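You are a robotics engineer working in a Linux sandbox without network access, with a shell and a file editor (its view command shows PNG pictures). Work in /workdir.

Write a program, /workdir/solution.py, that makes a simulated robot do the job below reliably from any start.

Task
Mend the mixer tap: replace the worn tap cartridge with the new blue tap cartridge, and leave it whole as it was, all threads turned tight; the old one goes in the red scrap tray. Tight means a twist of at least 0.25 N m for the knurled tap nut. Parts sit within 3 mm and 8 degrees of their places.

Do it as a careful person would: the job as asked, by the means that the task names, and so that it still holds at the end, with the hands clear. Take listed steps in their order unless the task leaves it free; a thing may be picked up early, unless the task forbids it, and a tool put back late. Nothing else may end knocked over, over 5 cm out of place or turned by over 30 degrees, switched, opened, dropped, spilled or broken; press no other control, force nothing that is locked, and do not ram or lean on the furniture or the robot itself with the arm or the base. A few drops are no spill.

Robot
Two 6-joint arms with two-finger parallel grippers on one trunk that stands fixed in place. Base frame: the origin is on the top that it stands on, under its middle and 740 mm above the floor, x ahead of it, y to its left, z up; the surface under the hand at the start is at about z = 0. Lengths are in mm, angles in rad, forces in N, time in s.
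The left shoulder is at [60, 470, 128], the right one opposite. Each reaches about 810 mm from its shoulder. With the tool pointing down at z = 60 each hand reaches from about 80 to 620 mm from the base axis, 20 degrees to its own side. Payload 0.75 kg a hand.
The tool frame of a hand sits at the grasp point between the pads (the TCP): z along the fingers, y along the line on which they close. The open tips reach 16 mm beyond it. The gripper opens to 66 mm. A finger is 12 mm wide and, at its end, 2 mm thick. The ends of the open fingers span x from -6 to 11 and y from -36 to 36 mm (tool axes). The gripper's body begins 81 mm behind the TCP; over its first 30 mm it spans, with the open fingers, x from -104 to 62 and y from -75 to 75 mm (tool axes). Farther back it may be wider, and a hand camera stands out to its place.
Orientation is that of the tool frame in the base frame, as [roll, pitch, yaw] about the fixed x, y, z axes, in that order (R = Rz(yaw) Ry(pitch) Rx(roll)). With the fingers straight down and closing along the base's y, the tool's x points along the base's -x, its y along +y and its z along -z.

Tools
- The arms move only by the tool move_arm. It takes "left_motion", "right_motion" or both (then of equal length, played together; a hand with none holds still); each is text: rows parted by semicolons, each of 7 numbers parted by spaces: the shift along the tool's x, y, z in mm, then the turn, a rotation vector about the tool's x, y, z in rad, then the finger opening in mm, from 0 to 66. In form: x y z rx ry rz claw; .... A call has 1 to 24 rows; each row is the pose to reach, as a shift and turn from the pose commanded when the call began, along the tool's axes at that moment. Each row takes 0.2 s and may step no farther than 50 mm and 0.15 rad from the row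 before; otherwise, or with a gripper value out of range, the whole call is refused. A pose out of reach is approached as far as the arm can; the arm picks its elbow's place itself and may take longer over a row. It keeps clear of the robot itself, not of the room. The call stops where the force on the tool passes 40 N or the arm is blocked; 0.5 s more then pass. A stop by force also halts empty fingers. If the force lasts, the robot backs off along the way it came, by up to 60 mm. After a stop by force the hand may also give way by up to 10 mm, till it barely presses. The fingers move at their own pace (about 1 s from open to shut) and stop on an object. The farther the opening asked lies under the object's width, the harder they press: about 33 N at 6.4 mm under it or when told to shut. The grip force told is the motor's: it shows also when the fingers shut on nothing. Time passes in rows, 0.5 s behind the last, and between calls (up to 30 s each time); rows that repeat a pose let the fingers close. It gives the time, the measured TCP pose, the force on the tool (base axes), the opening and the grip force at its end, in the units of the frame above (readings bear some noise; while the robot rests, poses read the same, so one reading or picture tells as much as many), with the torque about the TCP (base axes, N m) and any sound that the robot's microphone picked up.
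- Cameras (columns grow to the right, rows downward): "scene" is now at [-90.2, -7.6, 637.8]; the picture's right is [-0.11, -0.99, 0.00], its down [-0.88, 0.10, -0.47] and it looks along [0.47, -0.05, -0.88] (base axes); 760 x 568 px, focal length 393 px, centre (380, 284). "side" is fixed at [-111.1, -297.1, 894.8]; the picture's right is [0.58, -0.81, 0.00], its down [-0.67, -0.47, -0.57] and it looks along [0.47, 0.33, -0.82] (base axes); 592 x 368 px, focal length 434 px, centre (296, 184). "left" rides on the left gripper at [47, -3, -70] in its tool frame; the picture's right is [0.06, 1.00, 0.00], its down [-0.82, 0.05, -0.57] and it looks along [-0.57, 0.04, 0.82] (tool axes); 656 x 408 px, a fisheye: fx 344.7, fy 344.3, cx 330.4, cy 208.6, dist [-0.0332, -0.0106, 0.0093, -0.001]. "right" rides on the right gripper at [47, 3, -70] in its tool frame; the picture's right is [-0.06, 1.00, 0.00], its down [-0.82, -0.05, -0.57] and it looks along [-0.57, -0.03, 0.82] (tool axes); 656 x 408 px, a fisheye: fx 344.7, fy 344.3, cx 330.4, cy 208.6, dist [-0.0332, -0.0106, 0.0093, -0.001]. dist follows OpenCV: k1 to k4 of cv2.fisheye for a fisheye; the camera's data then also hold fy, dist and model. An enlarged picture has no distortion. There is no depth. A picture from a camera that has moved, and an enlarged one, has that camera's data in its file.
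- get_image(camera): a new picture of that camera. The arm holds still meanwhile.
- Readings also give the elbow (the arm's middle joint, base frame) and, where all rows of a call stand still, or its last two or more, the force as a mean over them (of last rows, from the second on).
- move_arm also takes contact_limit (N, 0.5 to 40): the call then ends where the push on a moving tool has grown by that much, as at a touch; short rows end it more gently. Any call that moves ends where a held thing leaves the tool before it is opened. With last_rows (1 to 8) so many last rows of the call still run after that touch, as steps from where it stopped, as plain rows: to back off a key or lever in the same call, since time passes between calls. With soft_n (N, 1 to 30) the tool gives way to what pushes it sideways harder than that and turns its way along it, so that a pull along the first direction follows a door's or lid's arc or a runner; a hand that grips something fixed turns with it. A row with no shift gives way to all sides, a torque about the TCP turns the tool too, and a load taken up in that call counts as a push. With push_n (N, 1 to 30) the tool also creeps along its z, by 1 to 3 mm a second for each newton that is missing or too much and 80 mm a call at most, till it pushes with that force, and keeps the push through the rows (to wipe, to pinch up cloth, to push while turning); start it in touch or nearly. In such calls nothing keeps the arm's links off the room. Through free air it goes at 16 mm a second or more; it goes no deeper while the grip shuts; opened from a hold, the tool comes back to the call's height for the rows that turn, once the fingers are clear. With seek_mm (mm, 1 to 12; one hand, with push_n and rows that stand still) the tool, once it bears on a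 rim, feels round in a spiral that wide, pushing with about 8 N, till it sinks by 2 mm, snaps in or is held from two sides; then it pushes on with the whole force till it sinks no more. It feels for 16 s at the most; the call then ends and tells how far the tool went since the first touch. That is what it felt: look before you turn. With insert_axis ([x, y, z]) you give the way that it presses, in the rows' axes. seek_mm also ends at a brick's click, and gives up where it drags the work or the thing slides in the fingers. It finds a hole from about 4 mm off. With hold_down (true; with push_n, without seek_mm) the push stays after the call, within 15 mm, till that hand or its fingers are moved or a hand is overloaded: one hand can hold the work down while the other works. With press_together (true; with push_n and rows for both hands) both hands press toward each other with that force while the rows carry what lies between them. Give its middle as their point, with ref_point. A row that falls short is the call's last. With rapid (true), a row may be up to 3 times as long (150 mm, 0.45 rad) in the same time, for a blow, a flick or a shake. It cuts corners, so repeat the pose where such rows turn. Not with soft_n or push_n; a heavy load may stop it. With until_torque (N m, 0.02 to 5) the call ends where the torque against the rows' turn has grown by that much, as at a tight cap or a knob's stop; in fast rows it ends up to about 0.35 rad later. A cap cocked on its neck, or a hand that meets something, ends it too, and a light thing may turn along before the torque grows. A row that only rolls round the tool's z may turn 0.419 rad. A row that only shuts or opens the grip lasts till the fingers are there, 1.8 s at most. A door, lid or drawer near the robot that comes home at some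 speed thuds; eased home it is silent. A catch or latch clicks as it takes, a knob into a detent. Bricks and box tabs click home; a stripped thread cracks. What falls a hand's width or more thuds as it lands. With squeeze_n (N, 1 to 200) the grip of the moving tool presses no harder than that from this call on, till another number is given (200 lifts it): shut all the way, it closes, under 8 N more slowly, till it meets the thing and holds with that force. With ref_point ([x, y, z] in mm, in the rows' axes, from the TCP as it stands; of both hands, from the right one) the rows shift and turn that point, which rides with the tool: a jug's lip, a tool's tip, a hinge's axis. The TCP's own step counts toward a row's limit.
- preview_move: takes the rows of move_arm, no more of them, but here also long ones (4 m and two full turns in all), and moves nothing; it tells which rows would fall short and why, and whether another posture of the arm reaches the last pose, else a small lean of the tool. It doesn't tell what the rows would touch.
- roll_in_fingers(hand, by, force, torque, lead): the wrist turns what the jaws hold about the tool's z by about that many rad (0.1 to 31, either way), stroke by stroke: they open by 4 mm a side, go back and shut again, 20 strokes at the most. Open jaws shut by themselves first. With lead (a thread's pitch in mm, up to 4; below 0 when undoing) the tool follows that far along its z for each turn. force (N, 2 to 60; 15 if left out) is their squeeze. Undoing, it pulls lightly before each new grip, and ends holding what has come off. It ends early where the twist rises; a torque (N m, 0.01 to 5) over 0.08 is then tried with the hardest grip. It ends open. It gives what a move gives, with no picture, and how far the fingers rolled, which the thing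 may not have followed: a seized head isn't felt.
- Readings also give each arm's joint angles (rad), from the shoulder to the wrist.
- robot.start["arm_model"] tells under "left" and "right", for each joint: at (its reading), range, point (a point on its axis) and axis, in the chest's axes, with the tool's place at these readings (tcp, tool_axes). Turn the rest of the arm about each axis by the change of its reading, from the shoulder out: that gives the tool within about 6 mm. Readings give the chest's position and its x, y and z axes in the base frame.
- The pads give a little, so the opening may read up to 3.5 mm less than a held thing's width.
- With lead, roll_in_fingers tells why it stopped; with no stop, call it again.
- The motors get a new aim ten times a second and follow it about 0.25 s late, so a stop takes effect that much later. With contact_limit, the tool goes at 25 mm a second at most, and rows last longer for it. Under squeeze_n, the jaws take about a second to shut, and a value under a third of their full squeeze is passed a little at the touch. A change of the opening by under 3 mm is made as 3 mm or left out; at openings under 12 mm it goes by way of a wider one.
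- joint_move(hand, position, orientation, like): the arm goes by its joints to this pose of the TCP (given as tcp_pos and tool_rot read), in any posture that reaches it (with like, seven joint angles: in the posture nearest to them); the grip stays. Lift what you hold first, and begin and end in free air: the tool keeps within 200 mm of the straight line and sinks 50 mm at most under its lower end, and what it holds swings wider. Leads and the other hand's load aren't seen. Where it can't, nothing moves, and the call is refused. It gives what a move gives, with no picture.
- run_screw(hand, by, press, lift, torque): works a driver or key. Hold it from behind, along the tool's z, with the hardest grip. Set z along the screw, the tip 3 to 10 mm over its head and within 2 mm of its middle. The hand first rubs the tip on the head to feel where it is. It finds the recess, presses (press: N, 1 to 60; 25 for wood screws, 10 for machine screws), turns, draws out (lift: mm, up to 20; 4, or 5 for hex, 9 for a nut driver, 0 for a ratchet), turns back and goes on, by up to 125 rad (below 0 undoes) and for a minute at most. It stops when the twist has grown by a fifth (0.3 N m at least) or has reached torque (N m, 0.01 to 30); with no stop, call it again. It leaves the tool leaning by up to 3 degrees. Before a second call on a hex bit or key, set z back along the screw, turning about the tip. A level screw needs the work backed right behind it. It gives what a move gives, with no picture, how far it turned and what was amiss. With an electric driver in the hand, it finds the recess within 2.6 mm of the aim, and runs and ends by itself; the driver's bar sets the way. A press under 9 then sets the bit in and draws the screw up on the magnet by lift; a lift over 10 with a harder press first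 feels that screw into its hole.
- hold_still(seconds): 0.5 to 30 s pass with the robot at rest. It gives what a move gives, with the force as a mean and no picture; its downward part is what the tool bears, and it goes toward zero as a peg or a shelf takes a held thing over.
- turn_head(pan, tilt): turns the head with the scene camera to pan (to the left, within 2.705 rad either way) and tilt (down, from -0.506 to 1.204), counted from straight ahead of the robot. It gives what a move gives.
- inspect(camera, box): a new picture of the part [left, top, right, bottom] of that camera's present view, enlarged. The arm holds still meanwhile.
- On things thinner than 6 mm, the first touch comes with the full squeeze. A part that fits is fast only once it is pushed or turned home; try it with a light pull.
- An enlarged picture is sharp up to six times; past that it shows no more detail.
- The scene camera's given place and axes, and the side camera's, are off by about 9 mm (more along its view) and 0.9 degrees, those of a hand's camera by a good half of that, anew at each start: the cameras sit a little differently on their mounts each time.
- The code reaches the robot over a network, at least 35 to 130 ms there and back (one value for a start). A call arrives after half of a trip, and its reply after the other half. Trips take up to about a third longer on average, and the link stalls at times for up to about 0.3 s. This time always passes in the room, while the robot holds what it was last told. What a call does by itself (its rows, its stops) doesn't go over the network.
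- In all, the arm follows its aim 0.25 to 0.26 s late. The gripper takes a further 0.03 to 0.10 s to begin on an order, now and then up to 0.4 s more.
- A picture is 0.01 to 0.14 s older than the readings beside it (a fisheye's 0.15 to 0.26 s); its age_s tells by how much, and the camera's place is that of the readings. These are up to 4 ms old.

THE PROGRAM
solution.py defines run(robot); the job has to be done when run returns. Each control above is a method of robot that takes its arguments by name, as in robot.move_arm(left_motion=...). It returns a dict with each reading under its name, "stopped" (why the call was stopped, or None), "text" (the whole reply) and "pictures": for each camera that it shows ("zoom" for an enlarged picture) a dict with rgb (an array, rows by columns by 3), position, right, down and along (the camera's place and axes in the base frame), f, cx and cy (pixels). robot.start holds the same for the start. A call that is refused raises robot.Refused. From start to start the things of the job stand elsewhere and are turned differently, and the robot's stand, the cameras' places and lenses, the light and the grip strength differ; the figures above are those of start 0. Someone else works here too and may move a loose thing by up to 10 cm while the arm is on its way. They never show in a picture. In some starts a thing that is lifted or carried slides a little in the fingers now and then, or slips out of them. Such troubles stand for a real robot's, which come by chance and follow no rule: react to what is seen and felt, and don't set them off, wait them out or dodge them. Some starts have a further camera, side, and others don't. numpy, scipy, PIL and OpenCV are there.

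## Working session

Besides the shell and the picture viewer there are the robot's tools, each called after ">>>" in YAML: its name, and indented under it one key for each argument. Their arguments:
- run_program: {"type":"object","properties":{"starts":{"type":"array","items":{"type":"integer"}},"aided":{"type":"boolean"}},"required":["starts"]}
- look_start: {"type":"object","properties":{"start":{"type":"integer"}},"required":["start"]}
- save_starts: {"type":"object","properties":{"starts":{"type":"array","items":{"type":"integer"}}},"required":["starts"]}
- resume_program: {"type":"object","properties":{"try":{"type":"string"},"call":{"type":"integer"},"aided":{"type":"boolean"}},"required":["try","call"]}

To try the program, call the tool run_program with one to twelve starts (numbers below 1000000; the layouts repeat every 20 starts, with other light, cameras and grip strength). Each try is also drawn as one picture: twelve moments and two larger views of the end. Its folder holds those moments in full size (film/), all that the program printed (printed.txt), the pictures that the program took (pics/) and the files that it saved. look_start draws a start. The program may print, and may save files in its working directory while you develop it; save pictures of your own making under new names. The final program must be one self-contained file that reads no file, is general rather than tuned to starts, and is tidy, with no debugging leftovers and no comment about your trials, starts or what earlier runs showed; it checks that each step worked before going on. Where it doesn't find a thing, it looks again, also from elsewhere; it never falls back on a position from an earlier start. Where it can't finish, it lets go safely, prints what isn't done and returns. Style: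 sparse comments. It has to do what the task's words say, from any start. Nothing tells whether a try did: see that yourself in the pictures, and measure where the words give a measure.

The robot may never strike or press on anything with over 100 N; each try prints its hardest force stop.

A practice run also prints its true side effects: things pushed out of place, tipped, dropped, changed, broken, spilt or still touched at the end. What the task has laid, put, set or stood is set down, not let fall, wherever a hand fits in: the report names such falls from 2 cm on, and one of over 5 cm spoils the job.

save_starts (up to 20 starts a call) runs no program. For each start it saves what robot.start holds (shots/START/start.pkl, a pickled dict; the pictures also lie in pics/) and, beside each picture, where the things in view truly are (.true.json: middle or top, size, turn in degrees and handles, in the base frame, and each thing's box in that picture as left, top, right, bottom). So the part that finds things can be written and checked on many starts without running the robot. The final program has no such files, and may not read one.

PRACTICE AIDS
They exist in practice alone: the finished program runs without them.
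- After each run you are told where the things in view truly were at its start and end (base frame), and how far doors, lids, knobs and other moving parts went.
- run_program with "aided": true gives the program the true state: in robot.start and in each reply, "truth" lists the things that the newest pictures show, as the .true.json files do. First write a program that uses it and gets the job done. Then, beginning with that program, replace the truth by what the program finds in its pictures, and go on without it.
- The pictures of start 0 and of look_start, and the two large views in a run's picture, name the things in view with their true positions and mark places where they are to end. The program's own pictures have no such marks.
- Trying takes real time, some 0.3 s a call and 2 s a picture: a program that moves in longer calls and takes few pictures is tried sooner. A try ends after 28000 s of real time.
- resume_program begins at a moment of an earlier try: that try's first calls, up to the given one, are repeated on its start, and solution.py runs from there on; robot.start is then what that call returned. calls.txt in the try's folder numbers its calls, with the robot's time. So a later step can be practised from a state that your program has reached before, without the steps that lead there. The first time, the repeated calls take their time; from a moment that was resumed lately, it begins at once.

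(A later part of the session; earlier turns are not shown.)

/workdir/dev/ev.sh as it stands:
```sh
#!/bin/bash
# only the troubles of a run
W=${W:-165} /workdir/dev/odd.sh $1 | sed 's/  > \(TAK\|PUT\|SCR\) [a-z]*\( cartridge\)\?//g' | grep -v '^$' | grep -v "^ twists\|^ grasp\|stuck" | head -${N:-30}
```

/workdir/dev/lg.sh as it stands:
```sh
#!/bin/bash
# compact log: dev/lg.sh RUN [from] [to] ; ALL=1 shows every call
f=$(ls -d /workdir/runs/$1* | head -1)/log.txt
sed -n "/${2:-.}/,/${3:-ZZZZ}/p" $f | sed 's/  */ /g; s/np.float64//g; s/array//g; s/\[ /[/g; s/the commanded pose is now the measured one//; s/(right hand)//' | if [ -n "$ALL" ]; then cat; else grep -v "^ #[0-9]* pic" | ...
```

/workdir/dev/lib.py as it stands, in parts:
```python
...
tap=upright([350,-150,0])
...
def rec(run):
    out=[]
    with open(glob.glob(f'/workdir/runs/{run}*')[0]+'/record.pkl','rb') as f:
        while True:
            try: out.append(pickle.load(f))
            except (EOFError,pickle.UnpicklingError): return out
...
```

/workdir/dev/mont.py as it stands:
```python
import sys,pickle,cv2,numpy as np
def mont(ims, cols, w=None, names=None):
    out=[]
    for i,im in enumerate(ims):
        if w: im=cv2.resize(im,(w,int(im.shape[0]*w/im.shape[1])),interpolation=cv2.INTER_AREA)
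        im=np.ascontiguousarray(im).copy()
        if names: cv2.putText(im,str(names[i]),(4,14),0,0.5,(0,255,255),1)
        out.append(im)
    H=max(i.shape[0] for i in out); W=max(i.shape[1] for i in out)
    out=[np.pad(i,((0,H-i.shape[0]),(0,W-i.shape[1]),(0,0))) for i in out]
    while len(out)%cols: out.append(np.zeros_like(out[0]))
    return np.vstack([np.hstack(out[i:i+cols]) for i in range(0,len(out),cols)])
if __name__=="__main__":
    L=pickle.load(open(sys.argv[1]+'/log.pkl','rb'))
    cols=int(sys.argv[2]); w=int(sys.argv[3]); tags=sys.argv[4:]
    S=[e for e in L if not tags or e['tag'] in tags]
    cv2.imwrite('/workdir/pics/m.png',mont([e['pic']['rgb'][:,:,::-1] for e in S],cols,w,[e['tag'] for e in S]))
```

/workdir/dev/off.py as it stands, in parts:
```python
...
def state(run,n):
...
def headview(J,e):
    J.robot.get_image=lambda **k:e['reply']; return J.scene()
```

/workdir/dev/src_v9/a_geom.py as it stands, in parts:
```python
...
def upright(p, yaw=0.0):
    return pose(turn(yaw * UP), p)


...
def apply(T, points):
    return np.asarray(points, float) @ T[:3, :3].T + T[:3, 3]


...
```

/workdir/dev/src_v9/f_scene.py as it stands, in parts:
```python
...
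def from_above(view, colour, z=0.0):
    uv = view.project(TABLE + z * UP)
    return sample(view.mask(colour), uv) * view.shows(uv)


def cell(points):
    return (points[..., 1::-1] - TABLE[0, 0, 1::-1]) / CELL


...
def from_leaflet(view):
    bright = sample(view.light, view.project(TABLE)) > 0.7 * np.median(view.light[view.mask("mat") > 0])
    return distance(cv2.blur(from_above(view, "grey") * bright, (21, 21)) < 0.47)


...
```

```bash
cd /workdir && N=16 W=170 dev/ev.sh 028_start50; python - <<'E'
import sys
exec(open('/workdir/dev/lib.py').read())
R=rec('028_start50'); 
print([e['n'] for e in R[1:200] if any('leaflet' in t['name'] for t in e['reply'].get('truth') or [])])
E
N=14 W=170 dev/ev.sh 028_start55
```

```text
 ! DROP lever [2.5 0.0 209.5 | 0.0 -0.0 179.6] 0.0
 in hand lever [1.6 -0.1 -13.6 | -5.1 0.0 -0.0] 0.47 at [0.9 -1.4 176.3 | -5.0 0.9 -0.2] TRUE c=-35 0 184 foot=168 yaw=0 tilt=6 [0.38, 0.44, 0.47]
 #48 t=53.9 r 1 [-0.16 -0.8 2.9 0.01 -0. -0. 20. ] p=[61.9, -181.8, 45.3] w=20.2 stopped in row 1 (right hand): the held thing left the tool; 
 ! RECOVER lever the lever slipped out of the fingers [-138.9 -80.7 43.6 | 6.1 0.5 -179.7]
 search lever [75.81 -193.4 20. ] 0.02 0.29 0.26 0.32 0.23 0.24 [52.0 -192.4 0.0 | 0.0 0.0 -7.4] TRUE c=22 -191 7 foot=-13 yaw=-5 tilt=11
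 search lever [11.63 -184.14 20. ] 0.02 0.66 0.16 0.45 0.25 0.25 [55.6 -192.8 0.0 | 0.0 0.0 -8.0] TRUE c=22 -191 7 foot=-13 yaw=-5 tilt=11
 ! DROP ring [2.6 -0.1 168.0 | 0.1 -0.0 179.9] 0.0
 search worn cartridge [144.82 44.33 20. ] 0.02 0.79 0.19 [134.9 41.2 0.0 | 0.0 0.0 -90.7] TRUE c=130 40 40 foot=0 yaw=0 tilt=0
 search worn cartridge [143.82 44.34 20. ] 0.02 0.82 0.23 [134.2 41.3 0.0 | 0.0 0.0 -89.2] TRUE c=129 40 40 foot=0 yaw=0 tilt=0
 ! DROP blue cartridge [-38.8 -73.4 215.6 | -0.8 -0.7 -65.2] -0.0
 #353 t=482.9 r 8 [-3.51 -9.2 -17.36 0. -0. 0.25 0. ] p=[163.8, -176.5, 218.6] w=0.0 heard: thud
 ! RECOVER blue cartridge the blue cartridge slipped out of the fingers [-37.9 -73.4 216.4 | -0.9 -0.9 -65.7]
 SEATED blue cartridge [-1.3 -0.1 -10.0 | 0.5 0.1 11.6] 0.1 TRUE c=-71 -164 18 foot=-2 yaw=-74 tilt=90
 search blue cartridge [117.79 -259.09 20. ] 0.02 0.12 0.59 [114.6 -241.6 0.0 | 0.0 0.0 -75.1] TRUE c=126 -281 18 foot=-2 yaw=-74 tilt=90
 search blue cartridge [46.38 -236.61 20. ] 0.02 0.00 0.00 [36.4 -206.1 0.0 | 0.0 0.0 55.0] TRUE c=126 -281 18 foot=-2 yaw=-74 tilt=90
 on table blue cartridge [114.9 -243.1 -2.4 | -5.1 0.9 -75.1] 0.53 TRUE c=126 -281 18 foot=-2 yaw=-74 tilt=90
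[1, 2, 3, 4, 5, 6, 7, 8, 9, 10, 11, 12, 13, 14, 15, 16, 17, 18, 19, 20, 21, 22, 23, 24, 25, 26, 27, 28, 29, 30, 31, 32, 33, 34, 35, 36, 37, 38, 39, 40, 41, 42, 43, 44, 45, 46, 47, 48, 49, 50, 51, 52, 53, 54, 55, 56, 57, 58, 59, 60, 61, 62, 63, 64, 65, 66, 67, 68, 69, 70, 71, 72, 73, 74, 75, 76, 77, 78, 79, 80, 81, 82, 83, 84, 85, 86, 87, 88, 89, 90, 91, 92, 93, 94, 95, 96, 97, 98, 99, 100, 101, 102, 103, 104, 105, 106, 107, 108, 109, 110, 111, 112, 113, 114, 115, 116, 117, 118, 119, 120, 121, 122, 123, 124, 125, 126, 127, 128, 129, 130, 131, 132, 133, 134, 135, 136, 137, 138, 139, 140, 141, 142, 143, 144, 145, 146, 147, 148, 149, 150, 151, 152, 153, 154, 155, 156, 157, 158, 159, 160, 161, 162, 163, 164, 165, 166, 167, 168, 169, 170, 171, 172, 173, 174, 175, 176, 177, 178, 179, 180, 181, 182, 183, 184, 185, 186, 187, 188, 189, 190, 191, 192, 193, 194, 195, 196, 197, 198, 199]
 ! DROP dome [3.2 1.1 177.4 | -0.0 0.1 -180.0] -0.0
 in hand dome [0.0 0.0 0.0 | -0.0 0.0 0.0] 0.38 at [0.3 -1.4 189.8 | 0.2 0.5 -0.3] TRUE c=2 0 200 foot=168 yaw=0 tilt=2 [0.27, 0.37, 0.34]
 in hand dome [2.6 1.3 -20.5 | -1.0 -1.4 0.1] 0.64 at [-78.9 -138.7 10.2 | -2.0 -3.6 -0.1] TRUE c=-77 -141 40 foot=7 yaw=1 tilt=5 [0.24, 0.64]
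 ! DROP nut [-1.3 -2.7 169.1 | -0.7 -1.7 -179.6] 0.0
 ! RECOVER nut the nut slipped out of the fingers [-1.6 -2.2 169.3 | -0.8 -1.8 -179.8]
 SEATED nut [0.0 -0.0 4.8 | 0.1 0.0 -0.0] 0.78 TRUE c=0 0 135 foot=121 yaw=-87 tilt=0
 ! RECOVER worn cartridge the worn cartridge was not gripped [2.3 0.4 168.8 | 0.0 -0.1 -179.8]
 ! DROP worn cartridge [4.7 1.0 200.3 | -0.1 0.0 -175.3] -0.0
 in hand worn cartridge [1.0 1.5 -17.4 | -1.2 -1.1 -0.8] 0.7 at [1.0 -0.0 120.8 | -1.1 -0.4 -0.6] TRUE c=-2 0 161 foot=121 yaw=0 tilt=1 [0.45, 0.7]
 ! NOT FAST lever
 ! RECOVER lever the lever is not home [-0.1 -0.9 228.1 | -0.1 0.0 180.0]
 SEATED lever [-0.3 -0.4 2.3 | 0.3 -0.0 -0.2] 0.65 TRUE c=-35 0 178 foot=167 yaw=0 tilt=0
```

```bash
cd /workdir && ALL=1 W=210 dev/lg.sh 028_start50 "#174 " "#184 "; echo; ALL=1 W=210 dev/lg.sh 028_start55 "PUT ON lever" | sed -n '/lined up/,$p' | grep -v " pic \|sight" | head -40;  ALL=1 W=210 dev/lg.sh 028_start55 "SCRAP" "RECOVER worn" | tail -7
```

```text
 #174 t=250.7 r 2 [-0.36 0.28 -14.03 -0. 0. 0. 39. ] p=[200.8, -105.4, 163.1] w=49.1 g=30.0 F=[0.4, 0.7, -4.0] T=[0.09, -0.08, 0.0] 
 #175 t=253.2 r 10 [0. 0. 0. 0. 0. 3.89 39. ] p=[201.4, -104.6, 166.3] w=49.1 g=29.8 F=[0.8, 2.8, -1.6] T=[-0.05, 0.07, -0.01] 
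 #176 t=255.2 r 7 [0.03 -0.8 -30.03 0. -0. 0. 39. ] p=[201.5, -104.9, 192.9] w=49.1 g=29.7 F=[0.1, 0.9, -4.1] T=[0.19, -0.02, -0.01] 
 #177 t=256.6 r 4 [-0.81 1.21 -22.74 -0.03 -0.01 0. 39. ] p=[201.5, -102.8, 217.5] w=49.1 g=30.0 F=[0.9, 3.8, -1.5] T=[-0.1, 0.08, -0.01] 
 #178 pic {'camera': 'right', 'box': [110, 0, 550, 240]}
 sight jump [0.22 -0.01 -0.44] tool [-0.1 0.2 215.8 | 0.0 -0.4 -0.0]
 in hand nut [-0.3 -0.1 3.6 | -0.7 -0.6 0.0] 0.8 at [-1.0 0.2 199.3 | -0.6 -1.0 -0.0] TRUE c=-1 0 214 foot=199 yaw=-80 tilt=1 [0.8]
 #179 t=257.8 r 1 [-1.13 0.07 5.09 0.02 0.01 -0. 39. ] p=[202.6, -104.1, 218.5] w=49.1 g=30.3 F=[-2.4, -4.1, -3.4] T=[0.14, -0.1, -0.01] 
 #180 pic {'camera': 'scene'}
 spot [408.0 -480.0 0.0 | 0.0 0.0 -1.0] 256.9367764697698
 #181 t=262.9 r 20 [-214.89 -361.78 180.07 0.02 0.02 -0. 39. ] p=[418.6, -460.4, 38.7] w=49.1 g=30.0 F=[-0.1, 0.2, 1.3] T=[-0.03, 0.16, 0.06] 
 #182 pic {'camera': 'right', 'box': [110, 0, 550, 240]}
 in hand nut [-0.3 -0.0 3.6 | -0.8 -0.8 0.0] 0.86 at [215.5 -354.7 21.1 | -0.0 -1.3 -0.4] TRUE c=218 -360 35 foot=21 yaw=-80 tilt=1 [0.86]
 #183 t=263.9 r 1 [-2. -4.31 8.07 0.02 0. -0.01 39. ] p=[419.0, -463.6, 29.8] w=49.1 g=30.1 F=[-1.3, 0.7, 1.1] T=[0.03, 0.14, -0.02] 
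 #184 t=264.7 r 1 [-1.52 -1.11 3.21 0.01 -0.01 0.01 39. ] p=[421.5, -464.5, 27.1] w=49.1 g=30.3 F=[0.3, 0.0, 1.7] T=[0.03, 0.15, -0.05] 

 lined up [0.4 0.0 16.6 | 0.1 -0.0 0.1]
 #475 t=553.1 r 6 [0. 0. 0. 0. 0. 0. 20.] {'push_n': 18, 'insert_axis': ([0.08, -0.03, 1. ])} p=[198.0, -92.4, 183.0] w=31.2 g=33.3 F=[-0.7, -1.3, 16.0] T=[-0.27, 0.19, 0.0] 
 pressed [2.1 0.4 0.8 | -0.9 -2.0 -0.3] [-0.7 -1.3 16. ]
 #476 t=554.9 r 6 [0. 0. 0. 0. 0. 0. 20.] {'push_n': 18, 'insert_axis': ([0.1 , -0.06, 0.99])} p=[198.0, -92.3, 182.6] w=31.2 g=32.6 F=[0.1, -1.2, 19.7] T=[-0.27, 0.23, -0.03] 
 pressed [2.2 0.7 0.3 | -1.2 -2.6 -0.4] [0.1 -1.2 19.7]
 in hand lever [0.9 -0.8 -0.2 | 0.9 0.6 -0.9] 0.64 at [1.3 0.3 166.3 | -2.6 -2.3 -0.1] TRUE c=-35 0 175 foot=159 yaw=1 tilt=5 [0.64]
! NOT FAST lever
 #478 t=556.9 r 2 [0. 0. 0. 0. 0. 0. 66.] p=[194.9, -91.4, 171.3] w=66.0 g=0.2 F=[-1.0, 0.8, 1.3] T=[0.16, -0.01, -0.04] 
 #479 t=557.8 r 2 [-4.08 -0.52 -11.01 -0.01 -0.01 0.01 66. ] p=[197.5, -96.2, 172.1] w=66.0 g=0.1 F=[-1.0, -2.5, -2.4] T=[0.14, -0.08, 0.03] 
 #480 t=560.0 r 8 [-4.85 5.95 -49.18 0.01 0.03 0.01 66. ] p=[198.4, -92.8, 227.5] w=66.0 g=0.1 F=[-2.4, -5.7, -4.0] T=[0.15, -0.1, 0.03] 
 #481 t=560.9 r 2 [1.38 0.05 0.19 0.02 0.02 0.02 66. ] p=[196.4, -93.1, 226.9] w=66.0 g=0.1 F=[-2.5, -5.0, -3.8] T=[0.16, -0.1, 0.0] 
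 SEATED lever [-0.4 0.4 0.1 | -0.4 -0.6 0.4] 0.65 TRUE c=-35 0 175 foot=161 yaw=0 tilt=5
! RECOVER lever the lever is not home [-0.1 -0.9 228.1 | -0.1 0.0 180.0]
 #483 t=562.8 r 2 [0. 0. 0. 0. 0. 0. 66.] p=[196.5, -92.9, 227.1] w=66.0 g=0.0 F=[-2.2, -4.4, -2.9] T=[0.1, -0.08, 0.04] 
 #484 t=563.7 r 2 [0.13 -0.2 0.18 -0. 0. -0. 66. ] p=[196.6, -92.8, 227.2] w=66.0 g=0.0 F=[-1.2, -4.6, -2.3] T=[0.08, -0.08, -0.02] 
 #485 t=564.7 r 2 [-0.77 0.49 -21.92 -0. 0. 0. 66. ] p=[196.3, -93.3, 248.1] w=66.0 g=0.0 F=[-1.0, -4.9, -3.5] T=[0.09, -0.1, 0.0] 
 #486 t=565.6 r 2 [-0.18 1.13 0.03 0. -0. 0. 66. ] p=[196.7, -92.3, 248.8] w=66.0 g=0.1 F=[-2.3, -6.0, -4.2] T=[0.11, -0.08, 0.04] 
 SEATED lever [-0.2 -0.5 -1.0 | -0.0 0.0 -0.3] 0.7 TRUE c=-35 0 175 foot=161 yaw=0 tilt=5
 #488 t=567.8 r 3 [-0.13 -1.03 36.96 0. -0. -0. 46. ] p=[199.5, -90.4, 215.8] w=46.0 g=0.1 F=[0.4, 1.4, 2.9] T=[-0.12, 0.1, 0.0] 
 #489 t=568.5 r 1 [1.24 -1.64 3.05 0. 0. -0. 46. ] p=[199.1, -91.4, 211.1] w=46.0 g=0.0 F=[-0.2, 2.9, 2.3] T=[-0.16, 0.03, -0.03] 
 #491 t=569.5 r 1 [1.08 -1.32 8.27 0. 0. -0. 46. ] p=[198.8, -92.4, 201.6] w=46.0 g=0.0 F=[2.2, 3.7, 1.9] T=[-0.13, 0.02, 0.01] 
 #492 t=570.3 r 1 [0.65 -0.28 5.81 -0. 0. -0. 46. ] p=[197.0, -92.9, 194.6] w=46.0 g=0.1 F=[1.4, 3.8, 1.6] T=[-0.17, 0.04, -0.03] 
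 #493 t=571.1 r 1 [-1.3 0.15 2.89 0. -0.01 0. 46. ] p=[198.1, -92.6, 193.9] w=46.0 g=0.0 F=[0.9, 2.8, 1.8] T=[-0.14, 0.05, 0.02] 
 #494 t=571.9 r 1 [-0.13 -0.11 4.15 -0. 0. -0.01 46. ] p=[198.4, -92.6, 189.2] w=46.0 g=0.0 F=[0.4, 2.5, 2.6] T=[-0.15, -0.02, -0.03] 
 #496 t=572.9 r 1 [0.07 -0.17 5.41 0. 0. 0.01 46. ] p=[198.5, -92.2, 186.9] w=46.0 g=0.1 F=[0.6, 1.3, 2.6] T=[-0.14, 0.04, 0.01] 
 #497 t=573.6 r 1 [0.21 -0.57 5.1 0.01 0. -0. 46. ] p=[198.3, -92.7, 181.4] w=46.0 g=0.1 F=[0.3, 2.4, 2.9] T=[-0.15, 0.02, 0.01] 
 #498 t=575.0 r 2 [0. 0. 0. 0. 0. 0. 20.] p=[198.3, -92.7, 179.8] w=31.2 g=33.1 F=[-1.0, -1.0, 0.8] T=[0.06, -0.08, -0.02] 
 #499 t=576.9 r 7 [-1.14 0.55 -29.29 0. -0. 0. 20. ] p=[197.3, -94.5, 200.7] w=31.2 g=33.2 F=[-1.2, -2.9, -3.7] T=[0.12, -0.05, 0.03] 
 #500 t=577.9 r 2 [-1.84 2.24 -8.39 -0.02 -0.01 -0. 20. ] p=[199.0, -92.1, 204.3] w=31.2 g=33.3 F=[0.3, 0.9, -3.3] T=[-0.15, 0.09, -0.01] 
 in hand lever [1.7 0.0 3.1 | -1.4 0.1 0.5] 0.6 at [1.8 -0.6 191.7 | -1.1 0.7 0.3] TRUE c=-34 0 200 foot=186 yaw=0 tilt=4 [0.6]
 #502 t=579.4 r 1 [1.45 0.35 -2.49 -0.01 0.02 0.01 20. ] p=[198.5, -91.7, 206.5] w=31.2 g=33.1 F=[-0.4, 0.0, -4.8] T=[-0.01, -0.03, -0.01] 
 #503 t=580.4 r 2 [0.77 0.1 -10.27 -0. 0.01 0. 20. ] p=[196.9, -91.2, 216.5] w=31.2 g=33.2 F=[-0.3, 0.7, -4.8] T=[0.12, -0.11, 0.0] 
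 in hand lever [1.7 0.0 3.3 | -3.0 0.2 0.8] 0.64 at [-0.7 0.5 204.2 | -1.4 -0.2 0.3] TRUE c=-36 1 213 foot=201 yaw=0 tilt=2 [0.64]
 #505 t=581.7 r 1 [-1.39 -0.73 3.18 0. 0.02 0.01 20. ] p=[198.3, -92.6, 219.5] w=31.2 g=32.9 F=[-0.8, -3.8, -3.6] T=[0.11, -0.12, 0.0] 
 #506 t=582.5 r 1 [0.08 0.54 10.18 0.01 0.01 -0.01 20. ] p=[198.3, -90.0, 217.3] w=31.2 g=33.1 F=[0.6, 1.6, 1.6] T=[-0.17, -0.02, 0.0] 
 #507 t=583.2 r 1 [0.27 -2.2 9.88 0.02 0. 0. 20. ] p=[199.3, -93.2, 208.0] w=31.2 g=33.0 F=[0.6, 0.9, 1.8] T=[-0.13, 0.05, 0.03] 
 #508 t=584.0 r 1 [1.09 1.34 5.5 0. 0. -0.01 20. ] p=[199.0, -91.7, 203.4] w=31.2 g=33.3 F=[1.3, 0.6, 1.6] T=[-0.12, 0.0, -0.03] 
 #509 t=584.8 r 1 [0.95 -0.09 2.85 0. 0. -0. 20. ] p=[197.4, -90.7, 200.5] w=31.2 g=32.6 F=[-0.3, 0.7, 0.8] T=[-0.04, -0.02, -0.01] 
 #510 t=585.5 r 1 [-0.52 -1.11 0.93 0. -0. 0. 20. ] p=[198.0, -92.2, 197.2] w=31.2 g=32.6 F=[1.0, 2.3, 2.2] T=[-0.13, 0.05, 0.02] 
 in hand lever [1.3 -0.1 2.7 | -2.3 0.1 0.6] 0.6 at [-1.1 -0.4 185.3 | 0.9 0.2 0.1] TRUE c=-35 0 195 foot=183 yaw=0 tilt=1 [0.6]
 #180 t=220.2 r 1 [0.07 -0.09 2.38 -0. -0.01 -0. 30. ] p=[199.9, -92.5, 175.3] w=29.8 g=0.1 F=[1.0, 2.9, 1.6] T=[-0.09, 0.07, -0.01] 
 #181 pic {'camera': 'right', 'box': [110, 0, 550, 240]}
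 sight jump [-0.38 0.95 -0.11] tool [3.0 0.5 177.5 | 0.1 0.4 -0.0]
 #182 t=221.2 r 1 [0.6 -0.51 2.41 -0.01 -0. -0. 30. ] p=[199.5, -93.0, 172.8] w=29.8 g=0.0 F=[1.5, 3.3, 1.9] T=[-0.11, 0.1, 0.01] 
 #183 t=221.9 r 1 [0.14 -0.02 1.95 -0.01 -0. -0. 30. ] p=[199.6, -92.6, 167.2] w=29.8 g=0.2 F=[1.9, 5.4, 1.3] T=[-0.11, 0.0, 0.01] 
 #184 t=223.1 r 2 [0. 0. 0. 0. 0. 0. 0.] p=[199.2, -92.6, 166.6] w=16.4 g=33.2 F=[2.2, 6.2, 1.9] T=[-0.14, 0.02, 0.0] 
! RECOVER worn cartridge the worn cartridge was not gripped [2.3 0.4 168.8 | 0.0 -0.1 -179.8]
```

```bash
cd /workdir && cat > dev/x5.py <<'E'
exec(open('/workdir/dev/off.py').read())
say=lambda *a:None
tiles=[]
for s in (46,47,48,49,50,54,55,57):
    run='028_start%d'%s
    R,J,T,origin=state(run,30)
    ns=[e['n'] for e in R[1:30] if e['name']=='get_image'][2:5]
    V=[headview(J,R[n]) for n in ns]; M=[from_leaflet(v) for v in V]
    im=np.stack([(m<1)*200 for m in M],-1).astype(np.uint8); im[from_above(V[0],'mat')>0.5]+=40
    t=T['mixer tap leaflet']; X=upright(np.array(t['centre'])*[1,1,0]-origin+J.tap[:3,3],np.radians(t['yaw']))
    P=apply(X,np.array([[1,1,0],[1,-1,0],[-1,-1,0],[-1,1,0]])*np.array(t['size'])/2)
    im=np.ascontiguousarray(im); cv2.polylines(im,[cell(P).astype(np.int32)],True,(0,0,255),1); cv2.circle(im,tuple(cell(J.tap[:3,3]).astype(int)),7,(0,255,255),1)
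    tiles.append(im[::-1,::-1])
cv2.imwrite('/workdir/pics/m.png',np.vstack([np.hstack(tiles[i:i+4]) for i in (0,4)]))
E
python dev/x5.py
```

```text
(no output)
```

```bash
cd /workdir && ls && wc -l src/*.py && cat dev/x5.py
```

```text
__pycache__
dev
pics
runs
shots
solution.py
src
start0
  100 src/a_geom.py
  236 src/b_view.py
  211 src/c_arm.py
  154 src/d_shape.py
   95 src/e_parts.py
   78 src/f_scene.py
  677 src/g_job.py
 1551 total
exec(open('/workdir/dev/off.py').read())
say=lambda *a:None
tiles=[]
for s in (46,47,48,49,50,54,55,57):
    run='028_start%d'%s
    R,J,T,origin=state(run,30)
    ns=[e['n'] for e in R[1:30] if e['name']=='get_image'][2:5]
    V=[headview(J,R[n]) for n in ns]; M=[from_leaflet(v) for v in V]
    im=np.stack([(m<1)*200 for m in M],-1).astype(np.uint8); im[from_above(V[0],'mat')>0.5]+=40
    t=T['mixer tap leaflet']; X=upright(np.array(t['centre'])*[1,1,0]-origin+J.tap[:3,3],np.radians(t['yaw']))
    P=apply(X,np.array([[1,1,0],[1,-1,0],[-1,-1,0],[-1,1,0]])*np.array(t['size'])/2)
    im=np.ascontiguousarray(im); cv2.polylines(im,[cell(P).astype(np.int32)],True,(0,0,255),1); cv2.circle(im,tuple(cell(J.tap[:3,3]).astype(int)),7,(0,255,255),1)
    tiles.append(im[::-1,::-1])
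cv2.imwrite('/workdir/pics/m.png',np.vstack([np.hstack(tiles[i:i+4]) for i in (0,4)]))
```

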